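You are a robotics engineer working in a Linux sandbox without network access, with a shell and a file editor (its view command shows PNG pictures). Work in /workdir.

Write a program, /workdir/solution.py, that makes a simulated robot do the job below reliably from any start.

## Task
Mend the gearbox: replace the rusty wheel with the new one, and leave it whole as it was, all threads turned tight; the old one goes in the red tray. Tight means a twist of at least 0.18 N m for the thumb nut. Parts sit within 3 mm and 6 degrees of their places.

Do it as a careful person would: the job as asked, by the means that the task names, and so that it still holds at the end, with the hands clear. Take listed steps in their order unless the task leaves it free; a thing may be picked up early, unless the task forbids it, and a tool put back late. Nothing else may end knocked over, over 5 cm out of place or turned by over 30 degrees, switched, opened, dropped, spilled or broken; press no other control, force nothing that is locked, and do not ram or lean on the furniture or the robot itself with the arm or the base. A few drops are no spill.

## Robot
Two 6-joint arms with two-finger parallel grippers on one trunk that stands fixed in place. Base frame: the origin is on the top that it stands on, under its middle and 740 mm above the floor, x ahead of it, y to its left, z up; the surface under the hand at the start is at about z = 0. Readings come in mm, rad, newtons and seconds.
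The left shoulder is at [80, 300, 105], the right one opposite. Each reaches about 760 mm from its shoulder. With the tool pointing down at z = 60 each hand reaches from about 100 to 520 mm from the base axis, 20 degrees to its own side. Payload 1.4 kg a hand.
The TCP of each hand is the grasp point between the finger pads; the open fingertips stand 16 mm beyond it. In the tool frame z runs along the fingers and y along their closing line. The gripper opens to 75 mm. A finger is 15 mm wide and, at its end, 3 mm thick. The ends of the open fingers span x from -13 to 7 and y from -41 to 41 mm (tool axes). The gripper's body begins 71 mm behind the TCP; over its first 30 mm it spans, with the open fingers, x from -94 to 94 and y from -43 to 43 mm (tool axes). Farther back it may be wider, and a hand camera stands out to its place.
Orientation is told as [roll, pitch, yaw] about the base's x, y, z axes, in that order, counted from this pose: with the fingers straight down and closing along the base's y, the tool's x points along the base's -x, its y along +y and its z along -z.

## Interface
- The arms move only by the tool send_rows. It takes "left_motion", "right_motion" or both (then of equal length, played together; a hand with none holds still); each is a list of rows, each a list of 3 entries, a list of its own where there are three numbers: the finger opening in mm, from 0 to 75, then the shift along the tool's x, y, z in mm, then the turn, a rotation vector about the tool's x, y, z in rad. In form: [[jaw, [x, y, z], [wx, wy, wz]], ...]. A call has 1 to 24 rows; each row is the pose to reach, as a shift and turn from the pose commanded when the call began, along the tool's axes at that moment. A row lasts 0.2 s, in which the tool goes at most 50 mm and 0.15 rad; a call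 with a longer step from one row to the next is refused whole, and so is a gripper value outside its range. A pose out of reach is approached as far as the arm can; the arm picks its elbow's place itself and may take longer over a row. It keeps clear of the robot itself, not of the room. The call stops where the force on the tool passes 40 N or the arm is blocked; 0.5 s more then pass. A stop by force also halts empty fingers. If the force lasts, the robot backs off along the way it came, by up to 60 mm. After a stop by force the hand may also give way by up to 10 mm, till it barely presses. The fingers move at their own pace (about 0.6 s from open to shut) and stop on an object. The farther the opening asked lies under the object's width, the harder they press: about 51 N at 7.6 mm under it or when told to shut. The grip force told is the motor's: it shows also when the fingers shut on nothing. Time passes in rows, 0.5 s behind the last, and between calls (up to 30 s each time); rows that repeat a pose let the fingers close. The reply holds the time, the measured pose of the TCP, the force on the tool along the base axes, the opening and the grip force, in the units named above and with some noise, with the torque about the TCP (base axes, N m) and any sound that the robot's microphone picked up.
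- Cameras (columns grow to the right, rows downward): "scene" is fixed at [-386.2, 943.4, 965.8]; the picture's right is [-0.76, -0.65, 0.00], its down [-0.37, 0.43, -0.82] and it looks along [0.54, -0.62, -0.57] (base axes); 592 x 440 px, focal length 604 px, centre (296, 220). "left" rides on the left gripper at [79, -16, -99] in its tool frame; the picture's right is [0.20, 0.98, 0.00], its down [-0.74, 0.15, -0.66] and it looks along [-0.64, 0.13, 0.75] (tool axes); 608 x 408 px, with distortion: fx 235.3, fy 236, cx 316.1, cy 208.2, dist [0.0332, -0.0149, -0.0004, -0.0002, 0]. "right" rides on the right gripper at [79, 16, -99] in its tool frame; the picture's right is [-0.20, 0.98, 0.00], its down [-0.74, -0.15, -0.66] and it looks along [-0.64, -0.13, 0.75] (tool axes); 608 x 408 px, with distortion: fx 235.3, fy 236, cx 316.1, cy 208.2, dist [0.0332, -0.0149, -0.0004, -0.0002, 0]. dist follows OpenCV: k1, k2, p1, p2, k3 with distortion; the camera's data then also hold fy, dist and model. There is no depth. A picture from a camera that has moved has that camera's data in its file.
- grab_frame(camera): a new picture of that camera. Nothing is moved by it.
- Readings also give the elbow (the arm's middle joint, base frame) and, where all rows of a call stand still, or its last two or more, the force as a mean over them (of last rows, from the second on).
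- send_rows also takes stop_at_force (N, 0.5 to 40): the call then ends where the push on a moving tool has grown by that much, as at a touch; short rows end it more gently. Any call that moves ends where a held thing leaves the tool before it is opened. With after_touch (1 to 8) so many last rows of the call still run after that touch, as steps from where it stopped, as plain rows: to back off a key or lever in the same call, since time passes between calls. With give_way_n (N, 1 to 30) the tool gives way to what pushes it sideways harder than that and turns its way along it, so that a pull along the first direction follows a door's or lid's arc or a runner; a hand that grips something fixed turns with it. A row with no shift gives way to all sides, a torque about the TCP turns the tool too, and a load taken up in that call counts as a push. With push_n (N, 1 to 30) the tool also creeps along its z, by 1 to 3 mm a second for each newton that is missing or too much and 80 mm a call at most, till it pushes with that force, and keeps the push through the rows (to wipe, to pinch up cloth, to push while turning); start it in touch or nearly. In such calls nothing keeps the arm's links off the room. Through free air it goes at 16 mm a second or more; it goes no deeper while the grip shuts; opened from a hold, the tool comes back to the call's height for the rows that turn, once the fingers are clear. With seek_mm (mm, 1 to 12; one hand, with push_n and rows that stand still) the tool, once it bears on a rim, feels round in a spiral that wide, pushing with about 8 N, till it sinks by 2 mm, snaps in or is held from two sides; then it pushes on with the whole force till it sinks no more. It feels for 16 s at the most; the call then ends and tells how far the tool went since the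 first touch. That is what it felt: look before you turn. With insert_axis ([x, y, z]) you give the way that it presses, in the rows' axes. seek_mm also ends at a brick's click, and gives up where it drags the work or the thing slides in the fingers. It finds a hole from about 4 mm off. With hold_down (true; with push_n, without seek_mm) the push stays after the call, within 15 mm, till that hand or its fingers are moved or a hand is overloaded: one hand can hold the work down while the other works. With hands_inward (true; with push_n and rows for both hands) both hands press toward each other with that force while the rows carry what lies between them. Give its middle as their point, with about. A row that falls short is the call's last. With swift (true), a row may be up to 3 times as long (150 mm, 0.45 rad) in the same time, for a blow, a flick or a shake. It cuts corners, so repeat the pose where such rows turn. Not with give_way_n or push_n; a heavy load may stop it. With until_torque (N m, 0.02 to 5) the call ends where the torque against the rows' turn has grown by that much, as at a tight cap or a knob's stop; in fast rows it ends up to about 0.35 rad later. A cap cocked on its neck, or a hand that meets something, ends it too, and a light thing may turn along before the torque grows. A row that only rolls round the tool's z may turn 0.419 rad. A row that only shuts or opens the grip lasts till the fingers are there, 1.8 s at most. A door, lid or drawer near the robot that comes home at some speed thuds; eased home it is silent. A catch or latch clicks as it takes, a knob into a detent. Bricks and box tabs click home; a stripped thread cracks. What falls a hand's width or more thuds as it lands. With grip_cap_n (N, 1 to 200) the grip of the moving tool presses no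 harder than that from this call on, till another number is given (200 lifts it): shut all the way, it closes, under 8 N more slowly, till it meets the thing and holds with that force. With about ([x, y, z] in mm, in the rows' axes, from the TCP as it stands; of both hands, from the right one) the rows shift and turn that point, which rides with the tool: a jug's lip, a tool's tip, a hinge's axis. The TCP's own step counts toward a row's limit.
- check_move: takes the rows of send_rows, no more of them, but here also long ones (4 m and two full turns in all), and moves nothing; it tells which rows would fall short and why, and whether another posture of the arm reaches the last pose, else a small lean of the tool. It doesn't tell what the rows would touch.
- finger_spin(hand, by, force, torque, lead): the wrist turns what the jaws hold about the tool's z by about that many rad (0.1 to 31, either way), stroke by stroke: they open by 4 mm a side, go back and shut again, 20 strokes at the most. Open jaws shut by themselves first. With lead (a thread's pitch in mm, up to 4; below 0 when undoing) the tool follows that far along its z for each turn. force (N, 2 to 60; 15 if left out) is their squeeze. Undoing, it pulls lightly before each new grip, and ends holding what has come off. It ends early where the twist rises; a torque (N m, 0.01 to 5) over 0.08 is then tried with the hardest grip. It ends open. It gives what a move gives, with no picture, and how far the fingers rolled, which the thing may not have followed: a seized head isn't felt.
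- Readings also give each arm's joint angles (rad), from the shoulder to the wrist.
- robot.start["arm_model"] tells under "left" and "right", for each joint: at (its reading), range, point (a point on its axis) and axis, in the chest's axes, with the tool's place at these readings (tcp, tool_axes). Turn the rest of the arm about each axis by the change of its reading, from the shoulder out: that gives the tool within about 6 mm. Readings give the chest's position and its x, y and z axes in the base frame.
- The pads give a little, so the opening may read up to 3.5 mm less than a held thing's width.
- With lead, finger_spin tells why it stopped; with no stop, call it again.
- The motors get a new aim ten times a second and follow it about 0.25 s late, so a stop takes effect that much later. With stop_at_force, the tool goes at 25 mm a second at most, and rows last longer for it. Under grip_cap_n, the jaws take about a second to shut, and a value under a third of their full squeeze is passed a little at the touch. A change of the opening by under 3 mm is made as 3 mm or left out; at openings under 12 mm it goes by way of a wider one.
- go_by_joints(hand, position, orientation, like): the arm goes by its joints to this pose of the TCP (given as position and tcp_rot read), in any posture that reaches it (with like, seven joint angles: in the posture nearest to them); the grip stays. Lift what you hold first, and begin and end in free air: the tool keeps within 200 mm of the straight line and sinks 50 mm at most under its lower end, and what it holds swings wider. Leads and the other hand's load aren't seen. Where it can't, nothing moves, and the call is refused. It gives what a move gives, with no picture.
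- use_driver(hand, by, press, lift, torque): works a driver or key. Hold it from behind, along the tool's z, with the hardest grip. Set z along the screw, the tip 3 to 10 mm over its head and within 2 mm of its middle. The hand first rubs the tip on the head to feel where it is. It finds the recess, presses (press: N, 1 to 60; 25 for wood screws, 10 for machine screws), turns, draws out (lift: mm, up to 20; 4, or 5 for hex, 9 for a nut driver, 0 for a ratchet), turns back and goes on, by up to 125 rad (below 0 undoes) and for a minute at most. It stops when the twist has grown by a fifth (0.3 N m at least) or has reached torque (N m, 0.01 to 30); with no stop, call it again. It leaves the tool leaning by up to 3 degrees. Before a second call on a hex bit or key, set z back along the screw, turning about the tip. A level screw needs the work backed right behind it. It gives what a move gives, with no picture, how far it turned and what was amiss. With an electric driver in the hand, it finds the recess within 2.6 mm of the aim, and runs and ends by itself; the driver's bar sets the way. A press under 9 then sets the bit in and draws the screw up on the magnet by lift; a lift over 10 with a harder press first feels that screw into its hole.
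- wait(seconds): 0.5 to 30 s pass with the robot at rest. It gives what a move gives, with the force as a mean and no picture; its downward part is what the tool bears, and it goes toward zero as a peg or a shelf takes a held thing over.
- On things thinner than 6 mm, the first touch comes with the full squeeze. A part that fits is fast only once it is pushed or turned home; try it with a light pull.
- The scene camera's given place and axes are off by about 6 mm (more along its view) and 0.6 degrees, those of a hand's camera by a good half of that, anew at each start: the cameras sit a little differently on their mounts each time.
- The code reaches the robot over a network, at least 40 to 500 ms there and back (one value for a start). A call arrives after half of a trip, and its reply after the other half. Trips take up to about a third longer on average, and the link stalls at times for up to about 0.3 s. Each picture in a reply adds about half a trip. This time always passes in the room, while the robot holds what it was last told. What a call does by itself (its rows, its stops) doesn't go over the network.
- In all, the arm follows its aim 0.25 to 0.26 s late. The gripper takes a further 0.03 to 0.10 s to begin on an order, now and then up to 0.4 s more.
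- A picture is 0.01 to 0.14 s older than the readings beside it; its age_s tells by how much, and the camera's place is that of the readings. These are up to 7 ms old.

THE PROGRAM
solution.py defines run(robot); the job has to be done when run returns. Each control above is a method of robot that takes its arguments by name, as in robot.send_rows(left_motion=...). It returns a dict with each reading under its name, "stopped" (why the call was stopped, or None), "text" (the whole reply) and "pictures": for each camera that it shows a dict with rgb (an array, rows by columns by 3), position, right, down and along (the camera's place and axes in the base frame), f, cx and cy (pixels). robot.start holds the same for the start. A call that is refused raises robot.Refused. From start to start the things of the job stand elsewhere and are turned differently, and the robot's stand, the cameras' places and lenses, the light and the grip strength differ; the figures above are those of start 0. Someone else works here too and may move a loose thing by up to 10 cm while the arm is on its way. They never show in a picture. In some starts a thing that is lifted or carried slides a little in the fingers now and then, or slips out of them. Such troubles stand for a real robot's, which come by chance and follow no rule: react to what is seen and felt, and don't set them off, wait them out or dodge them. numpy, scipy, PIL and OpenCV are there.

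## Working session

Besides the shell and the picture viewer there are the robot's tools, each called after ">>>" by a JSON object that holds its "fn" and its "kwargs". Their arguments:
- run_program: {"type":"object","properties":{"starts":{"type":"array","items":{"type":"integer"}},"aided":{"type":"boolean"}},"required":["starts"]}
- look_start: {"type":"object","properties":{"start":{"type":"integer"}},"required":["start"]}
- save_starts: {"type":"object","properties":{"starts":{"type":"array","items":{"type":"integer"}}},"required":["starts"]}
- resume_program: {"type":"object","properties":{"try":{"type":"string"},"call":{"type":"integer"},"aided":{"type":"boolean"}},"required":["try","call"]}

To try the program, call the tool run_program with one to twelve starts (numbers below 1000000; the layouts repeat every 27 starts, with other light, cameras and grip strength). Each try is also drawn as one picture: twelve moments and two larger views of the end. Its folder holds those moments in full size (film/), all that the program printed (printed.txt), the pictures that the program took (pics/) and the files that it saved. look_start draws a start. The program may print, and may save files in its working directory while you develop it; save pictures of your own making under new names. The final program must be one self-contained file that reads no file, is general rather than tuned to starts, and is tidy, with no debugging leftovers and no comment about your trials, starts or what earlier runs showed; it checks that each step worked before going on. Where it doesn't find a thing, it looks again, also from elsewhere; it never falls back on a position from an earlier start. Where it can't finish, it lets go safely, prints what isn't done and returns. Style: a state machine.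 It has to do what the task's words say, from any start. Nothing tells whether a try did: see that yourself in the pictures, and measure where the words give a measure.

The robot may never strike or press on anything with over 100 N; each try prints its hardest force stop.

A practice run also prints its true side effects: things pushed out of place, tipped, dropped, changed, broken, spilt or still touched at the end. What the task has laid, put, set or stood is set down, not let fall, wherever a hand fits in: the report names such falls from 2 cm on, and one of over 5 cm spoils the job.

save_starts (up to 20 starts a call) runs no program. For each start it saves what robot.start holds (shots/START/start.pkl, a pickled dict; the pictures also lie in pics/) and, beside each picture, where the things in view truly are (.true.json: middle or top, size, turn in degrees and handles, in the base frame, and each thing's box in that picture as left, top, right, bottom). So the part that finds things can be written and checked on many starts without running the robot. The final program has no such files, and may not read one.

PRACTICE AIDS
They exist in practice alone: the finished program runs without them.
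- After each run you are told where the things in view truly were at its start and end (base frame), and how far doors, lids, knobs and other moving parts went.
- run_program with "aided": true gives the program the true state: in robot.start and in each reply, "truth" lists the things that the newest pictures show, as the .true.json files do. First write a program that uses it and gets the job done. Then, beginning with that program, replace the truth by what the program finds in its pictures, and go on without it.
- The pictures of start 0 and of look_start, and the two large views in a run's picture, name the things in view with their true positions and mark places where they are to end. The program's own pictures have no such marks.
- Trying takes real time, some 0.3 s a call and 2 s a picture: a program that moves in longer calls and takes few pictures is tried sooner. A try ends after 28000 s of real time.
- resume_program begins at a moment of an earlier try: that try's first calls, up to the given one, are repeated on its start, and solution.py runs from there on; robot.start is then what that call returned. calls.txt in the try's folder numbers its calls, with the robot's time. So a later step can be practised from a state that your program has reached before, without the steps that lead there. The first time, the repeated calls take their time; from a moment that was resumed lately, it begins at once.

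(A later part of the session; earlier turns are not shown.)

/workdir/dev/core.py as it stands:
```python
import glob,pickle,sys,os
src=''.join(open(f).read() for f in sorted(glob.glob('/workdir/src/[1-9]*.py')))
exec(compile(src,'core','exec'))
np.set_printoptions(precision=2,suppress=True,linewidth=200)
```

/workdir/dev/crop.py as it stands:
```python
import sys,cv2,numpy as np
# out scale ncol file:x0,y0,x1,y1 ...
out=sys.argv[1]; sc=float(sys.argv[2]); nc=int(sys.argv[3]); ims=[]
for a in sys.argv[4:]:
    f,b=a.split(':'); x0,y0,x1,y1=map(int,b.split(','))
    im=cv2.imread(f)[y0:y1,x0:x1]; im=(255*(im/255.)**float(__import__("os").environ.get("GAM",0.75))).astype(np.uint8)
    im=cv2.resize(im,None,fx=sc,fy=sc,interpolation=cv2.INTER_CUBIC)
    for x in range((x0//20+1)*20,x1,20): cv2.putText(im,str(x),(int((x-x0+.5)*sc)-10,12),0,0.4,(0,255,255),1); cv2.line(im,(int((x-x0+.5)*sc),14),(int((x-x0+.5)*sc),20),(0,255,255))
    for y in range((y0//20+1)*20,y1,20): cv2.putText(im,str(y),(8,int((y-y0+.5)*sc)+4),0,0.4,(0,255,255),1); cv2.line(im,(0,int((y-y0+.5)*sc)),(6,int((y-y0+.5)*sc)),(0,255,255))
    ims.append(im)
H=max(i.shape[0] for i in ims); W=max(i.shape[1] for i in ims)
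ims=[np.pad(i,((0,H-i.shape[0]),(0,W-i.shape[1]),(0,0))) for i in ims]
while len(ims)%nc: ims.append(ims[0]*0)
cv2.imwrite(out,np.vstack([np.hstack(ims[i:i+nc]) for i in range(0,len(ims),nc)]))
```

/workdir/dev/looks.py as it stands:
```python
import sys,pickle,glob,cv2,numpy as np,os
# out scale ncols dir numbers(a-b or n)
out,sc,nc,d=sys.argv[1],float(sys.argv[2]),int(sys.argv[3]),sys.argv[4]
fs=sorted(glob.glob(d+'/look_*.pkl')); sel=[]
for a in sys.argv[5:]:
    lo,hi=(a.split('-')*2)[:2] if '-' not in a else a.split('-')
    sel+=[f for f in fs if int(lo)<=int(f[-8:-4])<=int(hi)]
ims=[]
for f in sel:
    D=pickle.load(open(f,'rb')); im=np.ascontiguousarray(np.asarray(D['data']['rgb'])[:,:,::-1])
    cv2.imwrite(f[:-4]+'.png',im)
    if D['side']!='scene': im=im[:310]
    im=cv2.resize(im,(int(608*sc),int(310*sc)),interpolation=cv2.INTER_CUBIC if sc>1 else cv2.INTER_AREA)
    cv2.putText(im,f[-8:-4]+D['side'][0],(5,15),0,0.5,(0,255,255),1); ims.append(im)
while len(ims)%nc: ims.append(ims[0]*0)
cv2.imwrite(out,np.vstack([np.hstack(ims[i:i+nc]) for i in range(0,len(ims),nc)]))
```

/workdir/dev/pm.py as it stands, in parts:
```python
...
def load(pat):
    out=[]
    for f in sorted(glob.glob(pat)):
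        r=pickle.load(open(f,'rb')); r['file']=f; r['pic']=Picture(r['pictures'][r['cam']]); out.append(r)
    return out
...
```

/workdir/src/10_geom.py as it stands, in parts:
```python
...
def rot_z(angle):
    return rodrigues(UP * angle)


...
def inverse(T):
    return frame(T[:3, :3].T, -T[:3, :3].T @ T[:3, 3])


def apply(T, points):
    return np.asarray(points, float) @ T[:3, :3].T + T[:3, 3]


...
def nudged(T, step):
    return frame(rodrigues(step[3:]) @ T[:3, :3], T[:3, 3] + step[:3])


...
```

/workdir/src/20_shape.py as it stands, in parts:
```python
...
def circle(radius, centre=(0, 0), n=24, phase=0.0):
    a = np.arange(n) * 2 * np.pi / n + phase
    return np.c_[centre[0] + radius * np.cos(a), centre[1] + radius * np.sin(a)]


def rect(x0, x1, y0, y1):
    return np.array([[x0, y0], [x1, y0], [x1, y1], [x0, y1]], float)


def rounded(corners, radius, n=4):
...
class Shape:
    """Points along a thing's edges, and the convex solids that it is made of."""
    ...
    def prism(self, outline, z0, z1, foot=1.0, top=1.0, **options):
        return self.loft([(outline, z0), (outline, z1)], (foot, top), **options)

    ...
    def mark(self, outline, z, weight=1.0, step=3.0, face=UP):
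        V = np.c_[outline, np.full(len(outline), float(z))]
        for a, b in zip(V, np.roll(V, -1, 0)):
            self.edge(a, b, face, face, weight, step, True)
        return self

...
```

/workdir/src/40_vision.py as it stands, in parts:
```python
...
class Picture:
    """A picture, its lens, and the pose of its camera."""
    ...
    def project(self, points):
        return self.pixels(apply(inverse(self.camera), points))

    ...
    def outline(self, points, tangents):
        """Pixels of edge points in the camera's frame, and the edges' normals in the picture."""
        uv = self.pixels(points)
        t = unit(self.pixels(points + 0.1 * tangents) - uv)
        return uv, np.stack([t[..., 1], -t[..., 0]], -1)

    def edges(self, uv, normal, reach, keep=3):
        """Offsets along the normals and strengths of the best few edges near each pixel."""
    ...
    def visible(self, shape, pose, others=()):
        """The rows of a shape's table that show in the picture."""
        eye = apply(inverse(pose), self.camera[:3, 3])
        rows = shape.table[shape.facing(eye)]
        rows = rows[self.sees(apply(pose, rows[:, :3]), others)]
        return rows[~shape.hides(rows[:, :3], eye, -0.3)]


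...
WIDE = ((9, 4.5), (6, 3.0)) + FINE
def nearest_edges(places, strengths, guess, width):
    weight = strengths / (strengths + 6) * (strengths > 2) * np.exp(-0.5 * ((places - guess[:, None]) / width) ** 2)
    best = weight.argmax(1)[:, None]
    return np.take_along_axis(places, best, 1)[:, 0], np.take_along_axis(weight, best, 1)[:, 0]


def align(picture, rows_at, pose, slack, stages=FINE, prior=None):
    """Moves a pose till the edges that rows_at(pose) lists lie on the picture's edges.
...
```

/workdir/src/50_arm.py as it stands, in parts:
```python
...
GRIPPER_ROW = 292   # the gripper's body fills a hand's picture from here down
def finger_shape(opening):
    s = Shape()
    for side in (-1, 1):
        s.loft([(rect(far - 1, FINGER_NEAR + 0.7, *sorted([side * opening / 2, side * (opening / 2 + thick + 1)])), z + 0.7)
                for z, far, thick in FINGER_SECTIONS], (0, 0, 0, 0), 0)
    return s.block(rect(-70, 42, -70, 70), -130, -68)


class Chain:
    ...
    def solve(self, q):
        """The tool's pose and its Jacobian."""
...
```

View /tmp/g.png

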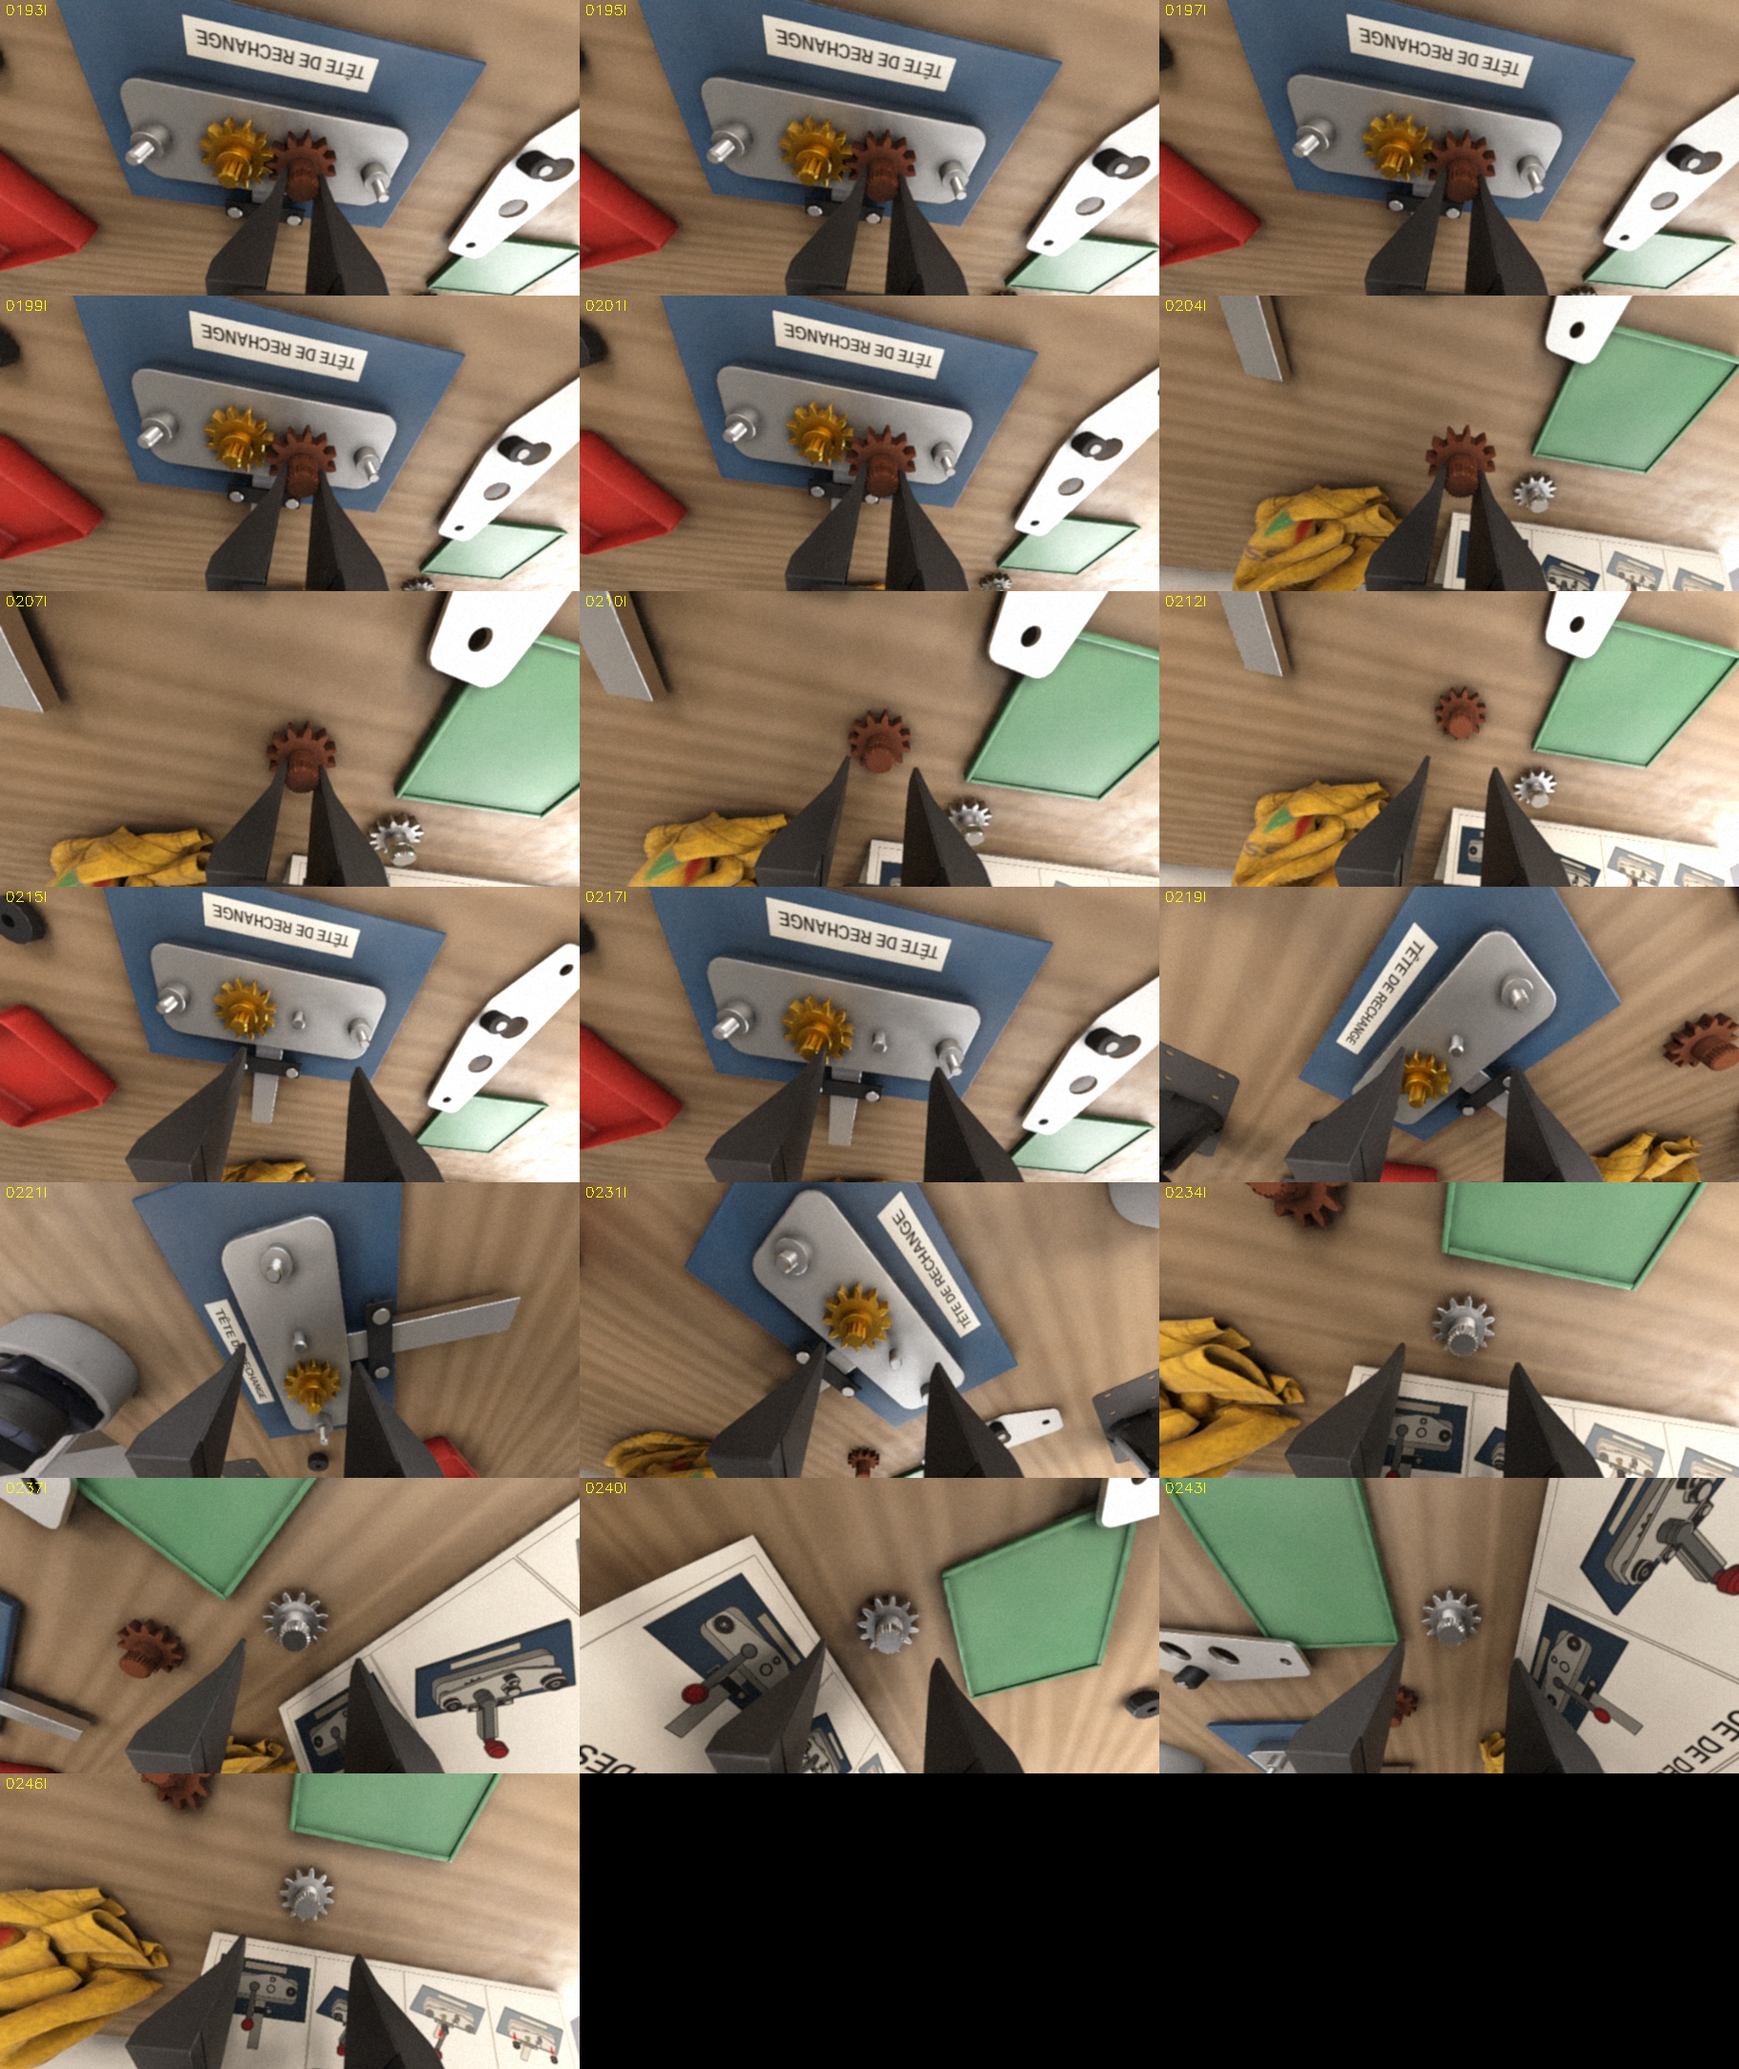

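```bash
cd /workdir/runs/014_start0; python3 /workdir/dev/looks.py /tmp/h.png 1 3 . 137-250; python3 /workdir/dev/crop.py /tmp/g.png 6 3 look_0217.png:205,105,305,205 look_0217.png:290,115,410,205 look_0221.png:260,60,360,190 look_0207.png:265,125,365,225 look_0234.png:270,105,370,205 look_0195.png:115,110,215,200 look_0180.png:300,40,420,150 look_0180.png:410,0,510,70 look_0243.png:255,100,355,200; cat /workdir/dev/pm.py /workdir/dev/lib1.py | head -150; sed -n 1,60p /workdir/dev/model1.py
```

```text
import sys; sys.path.insert(0,'dev')
from lib1 import *
exec(open('dev/vis.py').read())
import glob,json
from scipy.optimize import least_squares
def load(pat):
    out=[]
    for f in sorted(glob.glob(pat)):
        r=pickle.load(open(f,'rb')); r['file']=f; r['pic']=Picture(r['pictures'][r['cam']]); out.append(r)
    return out
def draw(pic,items,sc=3,box=None,gam=0.75):
    im=(255*(pic.rgb[:,:,::-1]/255.)**gam).astype(np.uint8)
    im=cv2.resize(im,None,fx=sc,fy=sc,interpolation=cv2.INTER_CUBIC)
    for uv,col in items:
        for p in uv:
            if np.isfinite(p).all() and abs(p).max()<2000: cv2.circle(im,(int(((p[0]+.5)*sc-.5)*16),int(((p[1]+.5)*sc-.5)*16)),20,col,-1,cv2.LINE_AA,4)
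    if box is not None: im=im[int(box[1]*sc):int(box[3]*sc),int(box[0]*sc):int(box[2]*sc)]
    return im
def tile(ims,nc,out='pics/m.png'):
    H=max(i.shape[0] for i in ims); W=max(i.shape[1] for i in ims)
    ims=[np.pad(i,((0,H-i.shape[0]),(0,W-i.shape[1]),(0,0))) for i in ims]
    while len(ims)%nc: ims.append(ims[0]*0)
    cv2.imwrite(out,np.vstack([np.hstack(ims[i:i+nc]) for i in range(0,len(ims),nc)]))
def pick(off,st,res,sig):
    """choose the edge nearest the present guess; return offset, weight"""
    w=st/(st+6)*(st>2.0)*np.exp(-0.5*((off-res[:,None])/sig)**2)
    k=w.argmax(1)[:,None]
    return np.take_along_axis(off,k,1)[:,0],np.take_along_axis(w,k,1)[:,0]
def fit_pose(pic,S,T,vis_fn,sched=((8,4),(4,2),(3,1),(2,.7))):
    for reach,sig in sched:
        m=vis_fn(T); a=S.a[m]; P=move_pts(T,a[:,:3]); uv,n=pic.normals(P,a[:,3:6]@T[:3,:3].T)
        off,st=pic.edges(uv,n,reach)
        for it in range(5):
            P=move_pts(T,a[:,:3]); cur=pic.project(P); res=((cur-uv)*n).sum(1)
            o,w=pick(off,st,res,sig); w=w*a[:,13]
            g=np.stack([((pic.project(P+0.01*e)-cur)*n).sum(1)*100 for e in np.eye(3)],1)
            c=P.mean(0); J=np.c_[g,np.cross(P-c,g)]
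            d=np.linalg.solve(J.T@(J*w[:,None])+np.diag([.01]*3+[100]*3),J.T@(w*(o-res)))
            R=rodr(d[3:]); T=TF(R,c-R@c+d[:3])@T
    return T,w.sum()/a[:,13].sum()
FG=pickle.load(open('/workdir/dev/fing.pkl','rb'))
def finger_shape(h,jaw):
    S=Shape()
    for sg in(-1,1):
        def ring(x0,x1,t):
            y=sorted([sg*(jaw/2-.3),sg*(jaw/2+t)]); return rect(x0,x1,*y)
        S.loft([(ring(-75,8,28),-75),(ring(-68,8,27),-52),(ring(-31,7,9),-11),(ring(-7,7,4),17)],weight=0)
    S.prism(rect(-70,42,-70,70),-130,-68,weight=0)
    return S
def visible(pic,S,T,blockers=(),grow=-0.3):
    eye=inv(T)[:3,3]; P=move_pts(T,S.a[:,:3]); uv=pic.project(P)
    m=S.facing(eye)&pic.inside(uv,3)&(P[:,2]>20)&(uv[:,1]<290); k=np.flatnonzero(m)
    k=k[~S.hides(S.a[k,:3],eye,grow)]
    for B,TB in blockers:
        Ti=inv(TB); k=k[~B.hides(move_pts(Ti,P[k]),Ti[:3,3],0.5)]
    m[:]=False; m[k]=True
    return m
def blue_map(pic):
    r,b=pic.img[...,0],pic.img[...,2]
    return np.clip(((b-r)/(b+r+10)-0.05)/0.1,0,1)
def cem(score,T,sig,center,n=1500,iters=7,seed=0):
    rng=np.random.default_rng(seed); mu=np.zeros(6); C=np.diag(np.array(sig,float)**2); c=np.array(center,float)
    for it in range(iters):
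        X=rng.multivariate_normal(mu,C,n); X[0]=mu
        R=Rot.from_rotvec(X[:,3:]).as_matrix(); t=X[:,:3]+c-R@c
        sc=score(T[:3,:3]@R,t@T[:3,:3].T+T[:3,3])-0.002*((X/sig)**2).sum(1)
        k=np.argsort(-sc)[:n//25]; mu=X[k].mean(0); C=0.85*np.cov(X[k].T)+0.15*C
    R=rodr(mu[3:]); return T@TF(R,mu[:3]+c-R@c),sc[k].mean()
def plate_points():
    out=[]
    for d,v in((-4,1),(-10,1),(5,-1),(12,-1)):
        p=Shape().mark(rect(-120-d,120+d,-75-d,75+d),10,step=14).a[:,:3]
        p=p[~((p[:,1]>40)&(abs(p[:,0])<36))&~((v>0)&(p[:,1]<0)&(p[:,1]>-68)&(abs(p[:,0])<58))]; out.append(np.c_[p,np.full(len(p),v)])
    p=Shape().mark(rect(-50,50,-61,-52),10,step=10).mark(rect(-84,84,-28,28),28,step=12).a[:,:3]; out.append(np.c_[p,np.full(len(p),-1)])
    return np.vstack(out)
def coarse_box(pic,T,blockers):
    PP=plate_points(); P=move_pts(T,PP[:,:3]); B=cv2.GaussianBlur(blue_map(pic),(0,0),1.5)
    def score(R,t):
        uv=pic.project(np.einsum('nij,pj->npi',R,PP[:,:3])+t[:,None])
        return (pic.sample(uv,B)*pic.inside(uv)*PP[:,3]-0.3*(PP[:,3]>0)*~pic.inside(uv)*-1).mean(1)
    return cem(score,T,[18,18,8,.06,.06,.07],[0,0,10])
def bundle(build,PAR,data,fixed=(),sched=((3,1.5),(3,1),(2,.7),(2,.6)),prior=0.3,pose_prior=None):
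    """data: dicts with pic,T,block. Refines PAR and each T."""
    names=[k for k in PAR if k not in fixed]; P0=dict(PAR); PAR=dict(PAR)
    for reach,sig in sched:
        S=build(PAR); A=S.a; dP=[]
        for k in names:
            q=dict(PAR); q[k]+=1e-3; B=build(q).a
            dP.append((B[:,:3]-A[:,:3])*1e3 if len(B)==len(A) else A[:,:3]*0)
        dP=np.stack(dP,-1); M=[]
        for d in data:
            m=visible(d['pic'],S,d['T'],d['block']); uv,n=d['pic'].normals(move_pts(d['T'],A[m,:3]),A[m,3:6]@d['T'][:3,:3].T)
            M.append((m,uv,n)+d['pic'].edges(uv,n,reach))
        x=np.zeros(len(names))
        for it in range(5):
            H=np.eye(len(names))*prior; b=-prior*(x+np.array([PAR[k]-P0[k] for k in names])); keep=[]; ee=[]
            for d,(m,uv,n,off,st) in zip(data,M):
                T=d['T']; pic=d['pic']; P=move_pts(T,A[m,:3]+dP[m]@x); cur=pic.project(P); res=((cur-uv)*n).sum(1)
                o,w=pick(off,st,res,sig); w=w*A[m,13]
                g=np.stack([((pic.project(P+0.01*e)-cur)*n).sum(1)*100 for e in np.eye(3)],1); c=P.mean(0)
                Jp=np.c_[g,np.cross(P-c,g)]; Jm=np.einsum('ni,nik->nk',g@T[:3,:3],dP[m]); r=o-res
                Hp=np.linalg.inv(Jp.T@(Jp*w[:,None])+np.diag(d.get('damp',[.01]*3+[100]*3))); Hpm=Jp.T@(Jm*w[:,None]); bp=Jp.T@(w*r)
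                H+=Jm.T@(Jm*w[:,None])-Hpm.T@Hp@Hpm; b+=Jm.T@(w*r)-Hpm.T@Hp@bp; keep.append((Hp,Hpm,bp,c)); ee.append(np.sqrt((w*r*r).sum()/w.sum())); d['q']=w.sum()/A[m,13].sum(); d['w']=(m,w,r)
            dx=np.linalg.solve(H,b); x+=dx
            for d,(Hp,Hpm,bp,c) in zip(data,keep):
                e=Hp@(bp-Hpm@dx); R=rodr(e[3:]); d['T']=TF(R,c-R@c+e[:3])@d['T']
        for k,v in zip(names,x): PAR[k]+=v
        print(reach,sig,'rms',np.mean(ee).round(3),'q',np.mean([d['q'] for d in data]).round(3))
    print({k:round(float(v),2) for k,v in PAR.items()})
    return PAR
import numpy as np, pickle, cv2, time, os
from scipy.spatial.transform import Rotation as Rot
np.set_printoptions(precision=2,suppress=True,linewidth=200)
R0=np.diag([-1.,1,-1])
def rodr(w): return cv2.Rodrigues(np.asarray(w,float))[0]
def logr(R): return Rot.from_matrix(R).as_rotvec()
def TF(R=np.eye(3),p=(0,0,0)):
    T=np.eye(4); T[:3,:3]=R; T[:3,3]=p; return T
def inv(T): return TF(T[:3,:3].T,-T[:3,:3].T@T[:3,3])
def rz(a): return rodr([0,0,a])
def rot_of(rpy): return Rot.from_euler('xyz',rpy).as_matrix()@R0
def rpy_of(R): return Rot.from_matrix(R@R0).as_euler('xyz')
def pose_of(r,h): return TF(rot_of(r[h+'_tcp_rot']),r[h+'_position'])
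def cam_of(P):
    R=np.array([P['right'],P['down'],P['along']],float).T; u,_,vt=np.linalg.svd(R)
    return TF(u@vt,P['position'])
class Kin:
    def __init__(s,start,h):
        m=start['arm_model'][h]; s.idx=[i for i in range(7) if np.any(m['axis'][i])]
        ch=np.array(start['chest position'])
        s.ax=np.array([m['axis'][i] for i in s.idx],float); s.ax/=np.linalg.norm(s.ax,axis=1)[:,None]
        s.pt=np.array([m['point'][i] for i in s.idx],float)+ch
        s.at=np.array(m['at'])[s.idx]; s.rg=np.array(m['range'])[s.idx]
        u,_,vt=np.linalg.svd(np.array(m['tool_axes']).T)
        s.T=TF(u@vt,np.array(m['tcp'])+ch)
    def fk(s,q,jac=False):
        T=np.eye(4); A=[];P=[]
        for a,c,d in zip(s.ax,s.pt,q-s.at):
            A.append(T[:3,:3]@a); P.append(T[:3,:3]@c+T[:3,3])
            R=rodr(a*d); T=T@TF(R,c-R@c)
        T=T@s.T
        if not jac: return T
        A=np.array(A); return T,np.vstack([np.cross(A,T[:3,3]-np.array(P)).T,A.T])
    def ik(s,G,margin=0.03):
        d=G[:3,3]-s.pt[0]; q=np.array([np.arctan2(d[1],d[0])*s.ax[0,2],.3,1.7,1.1,1.57,0])
        T=s.fk(q); q[5]=np.clip(logr(G[:3,:3]@T[:3,:3].T)@(s.fk(q,True)[1][3:,5]),-2.5,2.5)
        for it in range(40):
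            T,J=s.fk(q,True); e=np.r_[G[:3,3]-T[:3,3],200*logr(G[:3,:3]@T[:3,:3].T)]
            if np.linalg.norm(e)<0.02: break
            J[3:]*=200; dq=np.linalg.solve(J.T@J+25*np.eye(6),J.T@e); q=q+dq*min(1,0.4/np.abs(dq).max())
PAR={'pz': 10.1, 'pu': 120.0, 'pv': 74.64, 'lu': 55.54, 'lv0': -65.55, 'lv1': -47.03, 'bu': 90.07, 'bv': 33.91, 'br': 12, 'bz': 27, 'baru': 12.76, 'barz': 23.2, 'barv': 150.27, 'su': 33.25, 'sv0': 49.22, 'sv1': 66.92, 'sz': 27.5, 'scu': 25.13, 'scv': 58.11, 'scr': 5.66, 'scz': 31, 'cz': 46, 'cv1': 22.05, 'cvl': -15.31, 'cvr': -16.73, 'cul': -35.27, 'cur': -7.3, 'cv0': -38.28, 'cr': 7.23, 'cu': 90.32, 'cr2': 7.75, 'ku': -21.27, 'kv': -26.1, 'kr': 8.9, 'kz': 61.6, 'ksr': 4.04, 'ksz': 64, 'nr': 14.67, 'nh': 4.2, 'nzl': 63.3, 'nzr': 63.2, 'hu': -21.05, 'hr': 10.44, 'hz': 60, 'xu': 21.36, 'xr0': 12.9, 'xr1': 13.08, 'xz0': 48.3, 'xz1': 72.7, 'aw': 6.88, 'az': 72.6, 'av': 103.6, 'rv': 96.97, 'rr': 14.95, 'rr1': 11.06, 'rz1': 98.7, 'rz0': 86.9, 'rz2': 103}
def build(p):
    globals().update(p); S=Shape()
    S.tag='plate'; S.prism(rect(-pu,pu,-pv,pv),0,pz,foot=0.5,step=4)
    S.tag='label'; S.mark(rect(-lu,lu,lv0,lv1),pz,step=4)
    S.tag='body'; S.prism(rounded(rect(-bu,bu,-bv,bv),br),pz,bz,foot=0.3,step=4)
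    S.tag='bar'; S.prism(rect(-baru,baru,bv,barv),18,barz,foot=0,step=4)
    S.tag='strap'; S.prism(rect(-su,su,sv0,sv1),barz,sz,foot=0)
    for g in(-1,1): S.prism(circle(scr,(g*scu,scv),12),sz,scz,foot=0)
    S.tag='cover'; S.prism(rounded([(-cu,cvl),(cul,cv0),(cur,cv0),(cu,cvr),(cu,cv1),(-cu,cv1)],[cr,cr2,cr2,cr,cr,cr],3),42,cz,foot=0.5,step=4)
    S.tag='knob'; S.prism(circle(kr,(ku,kv),16),cz,kz); S.prism(circle(ksr,(ku,kv),12),kz,ksz,foot=0)
    S.tag='nut'
    for g,z in((-1,nzl),(1,nzr)): S.prism(circle(nr,(74*g,0)),z-17,z); S.mark(circle(nh,(74*g,0),12),z)
    S.tag='hub'; S.prism(circle(hr,(hu,0)),cz,hz,foot=0.3)
    S.tag='crank'; S.loft([(circle(xr0,(xu,0)),xz0),(circle(xr1,(xu,0)),xz1)]); S.prism(rect(xu-aw,xu+aw,8,av),az-6,az,foot=0.3)
    S.loft([(circle(7,(xu,rv)),78),(circle(rr,(xu,rv)),rz0),(circle(rr,(xu,rv)),rz1),(circle(rr1,(xu,rv)),rz2)],ring_weights=(0,1,1,1))
    return S
```

View /tmp/g.png

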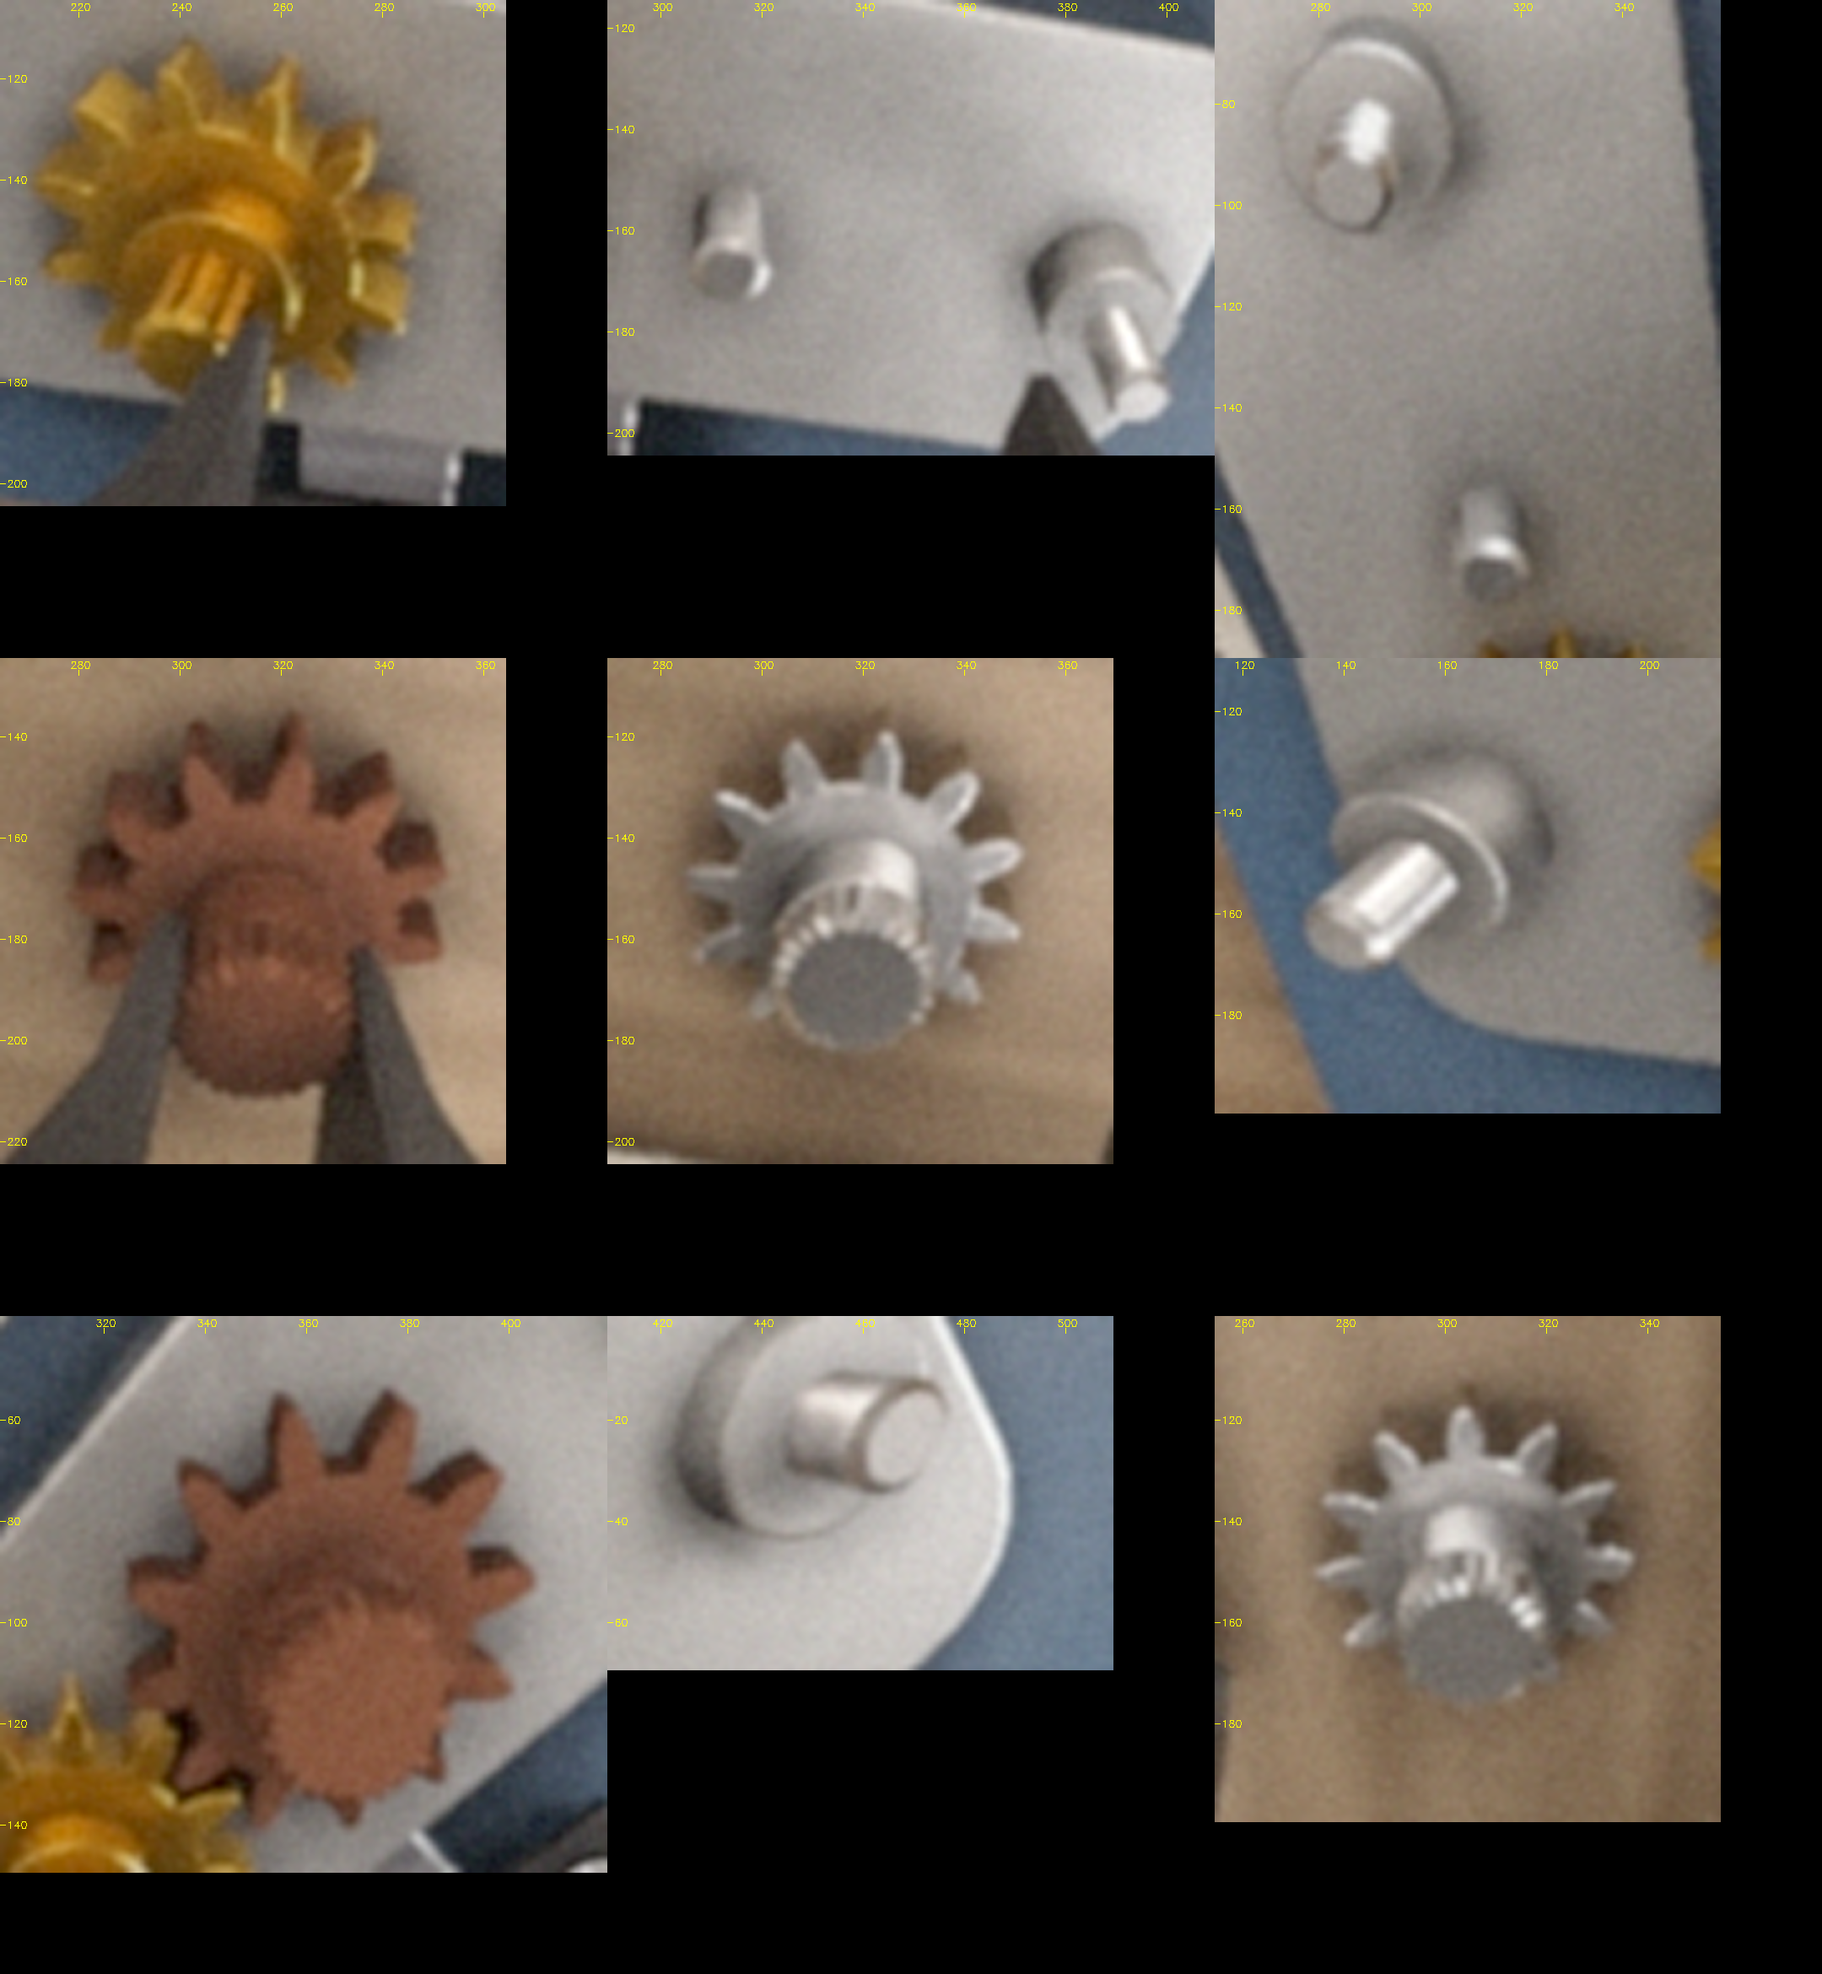

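```bash
cd /workdir && cat > dev/lab.py <<'EOF'
exec(open('/workdir/dev/core.py').read())
def load_look(f):
    D=pickle.load(open(f,'rb')); p=Picture(D['data']); p.rgb=np.asarray(D['data']['rgb']); p.D=D; p.n=int(f[-8:-4]); p.file=f
    if D['side']!='scene':
        p.free_rows=GRIPPER_ROW; p.camera=D['tool']@D['C']; p.own=[(finger_shape(D['opening']),D['tool'])]; p.tool=D['tool']
    return p
def looks(d,*sel):
    fs=sorted(glob.glob(f'/workdir/runs/{d}/look_*.pkl'))
    if sel: fs=[f for f in fs if any((s[0]<=int(f[-8:-4])<=s[1]) if isinstance(s,tuple) else s==int(f[-8:-4]) for s in sel)]
    return [load_look(f) for f in fs]
def draw(pic,items,sc=3,box=None,gam=0.75,rad=18,label=None):
    im=(255*(pic.rgb[:,:,::-1]/255.)**gam).astype(np.uint8)
    im=cv2.resize(im,None,fx=sc,fy=sc,interpolation=cv2.INTER_CUBIC)
    for uv,col in items:
        for p in uv:
            if np.isfinite(p).all() and abs(p).max()<2000: cv2.circle(im,(int(((p[0]+.5)*sc-.5)*16),int(((p[1]+.5)*sc-.5)*16)),rad,col,-1,cv2.LINE_AA,4)
    if box is not None:
        box=np.clip(box,0,[pic.width,pic.height]*2); im=im[int(box[1]*sc):int(box[3]*sc),int(box[0]*sc):int(box[2]*sc)].copy()
    if im.size==0: im=np.zeros((20,20,3),np.uint8)
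    cv2.putText(im,label or str(getattr(pic,'n','')),(4,14),0,0.5,(0,255,255),1)
    return im
def show(pic,shape,T,sc=4,half=55,others=(),**k):
    r=pic.visible(shape,T,others); uv=pic.project(apply(T,r[:,:3])); c=uv.mean(0) if len(uv) else pic.project(T[:3,3]); h=np.broadcast_to(half,2)
    return draw(pic,[(uv,(0,255,0))],sc,np.r_[c-h,c+h].round(),**k)
def tile(ims,nc,out='/tmp/g.png'):
    H=max(i.shape[0] for i in ims); W=max(i.shape[1] for i in ims)
    ims=[np.pad(i,((0,H-i.shape[0]),(0,W-i.shape[1]),(0,0))) for i in ims]
    while len(ims)%nc: ims.append(ims[0]*0)
    cv2.imwrite(out,np.vstack([np.hstack(ims[i:i+nc]) for i in range(0,len(ims),nc)]))
def bundle(build,PAR,data,fixed=(),sched=((3,1.5),(3,1),(2,.7),(2,.6)),prior=0.3):
    """data: dicts pic,T,(others,damp,build)"""
    names=[k for k in PAR if k not in fixed]; P0=dict(PAR); PAR=dict(PAR)
    for reach,sig in sched:
        cache={}; M=[]
        for d in data:
            b=d.get('build',build)
            if b not in cache:
                S=b(PAR); A=S.table; dP=[]
                for k in names:
                    q=dict(PAR); q[k]+=1e-3; B=b(q).table
                    dP.append((B[:,:3]-A[:,:3])*1e3 if len(B)==len(A) else A[:,:3]*0)
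                S.cache=np.c_[A,np.arange(len(A))]; cache[b]=(S,np.stack(dP,-1))
            S,dP=cache[b]; pic=d['pic']; rows=pic.visible(S,d['T'],d.get('others',())); seen=inverse(pic.camera)@d['T']
            uv,n=pic.outline(apply(seen,rows[:,:3]),rows[:,3:6]@seen[:3,:3].T)
            M.append((rows,dP[rows[:,14].astype(int)],uv,n)+pic.edges(uv,n,reach))
        x=np.zeros(len(names))
        for it in range(5):
            H=np.eye(len(names))*prior; b=-prior*(x+np.array([PAR[k]-P0[k] for k in names])); keep=[]; ee=[]
            for d,(rows,dP,uv,n,off,st) in zip(data,M):
                T=d['T']; pic=d['pic']; P=apply(T,rows[:,:3]+dP@x); cur=pic.project(P); res=((cur-uv)*n).sum(1)
                o,w=nearest_edges(off,st,res,sig); w=w*rows[:,13]
                g=np.stack([((pic.project(P+0.01*e)-cur)*n).sum(1)*100 for e in np.eye(3)],1); c=T[:3,3]
                Jp=np.c_[g,np.cross(P-c,g)]; Jm=np.einsum('ni,nik->nk',g@T[:3,:3],dP); r=o-res
                Hp=np.linalg.inv(Jp.T@(Jp*w[:,None])+np.diag(d.get('damp',[.01]*3+[100]*3))); Hpm=Jp.T@(Jm*w[:,None]); bp=Jp.T@(w*r)
                H+=Jm.T@(Jm*w[:,None])-Hpm.T@Hp@Hpm; b+=Jm.T@(w*r)-Hpm.T@Hp@bp; keep.append((Hp,Hpm,bp)); ee.append(np.sqrt((w*r*r).sum()/w.sum())); d['q']=w.sum()/rows[:,13].sum()
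            dx=np.linalg.solve(H,b); x+=dx
            for d,(Hp,Hpm,bp) in zip(data,keep): d['T']=nudged(d['T'],Hp@(bp-Hpm@dx))
        for k,v in zip(names,x): PAR[k]+=v
        print(reach,sig,'rms',np.mean(ee).round(3),'q',np.mean([d['q'] for d in data]).round(3))
    print({k:round(float(v),2) for k,v in PAR.items()})
    return PAR
EOF
cat > /tmp/a.py <<'EOF'
exec(open('/workdir/dev/lab.py').read())
def teeth(s,p,c,z,phase):
    for k in range(12):
        R=rot_z(k*np.pi/6+phase)[:2,:2]
        o=np.array([(p['r0'],-p['w0']),(p['r1'],-p['w1']),(p['r2'],-p['w2']),(p['r2'],p['w2']),(p['r1'],p['w1']),(p['r0'],p['w0'])])@R.T+c
        s.prism(o,z,z+p['h'],foot=0.3,sides=0.3,step=30)
    s.prism(circle(p['rb'],c,24),z,z+p['h'],foot=.3,step=30)
PAR=dict(r0=15,w0=2.3,r1=20.5,w1=2.,r2=24,w2=.6,h=10,rb=16.5,hr=10.5,hz=34,kr=10.5,kz=22,br=10.5,bz=17,sr=6,sz=36,pr=9,pz=42,tr=4,tz=58,ar=4,az=42,bodyz=27,ua=-21,ub=21,us=74)
def build(p,old=True):
    s=Shape()
    s.prism(rect(-119.5, 119.5, -74.4, 74.4), 0, 10.6, foot=0.5, step=4)
    s.mark(rect(-55.3, 55.3, -65.3, -46.9), 10.6, step=4)
    s.prism(rounded(rect(-89.8, 89.8, -33.8, 33.8), 13), 10.6, p['bodyz'], foot=0.3, step=4)
    s.prism(rect(-12.7, 12.7, 33.8, 149.8), 18, 23.3, foot=0, step=4)
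    s.prism(rect(-33.1, 33.1, 49.1, 66.8), 23.3, 27.6, foot=0)
    for x in (-1,1):
        s.prism(circle(p['pr'],(x*p['us'],0),16),28,p['pz'],step=30); s.prism(circle(p['tr'],(x*p['us'],0),12),p['pz'],p['tz'],step=30)
    c=np.array([p['ub'],0]); teeth(s,p,c,28,np.pi/12); s.prism(circle(p['br'],c),38,28+p['bz']); s.prism(circle(p['sr'],c,16),28+p['bz'],28+p['sz'])
    c=np.array([p['ua'],0])
    if old: teeth(s,p,c,28,0); s.prism(circle(p['hr'],c),38,28+p['kz'],top=.3); s.prism(circle(p['kr'],c),28+p['kz'],28+p['hz'],foot=0)
    else: s.prism(circle(p['ar'],c,12),28,p['az'],foot=.3,step=30)
    return s
b2=lambda p: build(p,False)
data=[]
for p in looks('014_start0',(166,190),(215,231)):
    d=dict(pic=p,T=p.D['extra']['box'],build=build if p.n<200 else b2); S=d['build'](PAR)
    d['T'],q=align(p,lambda T:p.visible(S,T),d['T'],[10]*3+[.1]*3,WIDE); data.append(d)
PAR=bundle(build,PAR,data,sched=((3,2),(3,1.5),(3,1),(2,.7),(2,.6)))
ims=[]
for d in data[1:4]+data[7:8]+data[-8:-6]:
    p=d['pic']; r=p.visible(d['build'](PAR),d['T']); uv=p.project(apply(d['T'],r[:,:3])); c=p.project(apply(d['T'],[0,0,40]))
    ims.append(draw(p,[(uv,(0,255,0))],4,np.r_[c-[120,75],c+[120,75]].round()))
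tile(ims,2)
EOF
python3 /tmp/a.py
```

```text
3 2 rms 0.678 q 0.627
3 1.5 rms 0.587 q 0.614
3 1 rms 0.487 q 0.57
2 0.7 rms 0.408 q 0.516
2 0.6 rms 0.373 q 0.489
{'r0': 15.59, 'w0': 2.96, 'r1': 21.33, 'w1': 2.0, 'r2': 23.71, 'w2': 0.88, 'h': 11.1, 'rb': 17.64, 'hr': 10.64, 'hz': 32.13, 'kr': 10.23, 'kz': 23.0, 'br': 10.79, 'bz': 19.43, 'sr': 4.58, 'sz': 35.53, 'pr': 9.24, 'pz': 40.63, 'tr': 3.08, 'tz': 57.86, 'ar': 3.53, 'az': 43.1, 'bodyz': 27.43, 'ua': -21.19, 'ub': 21.31, 'us': 73.93}
```

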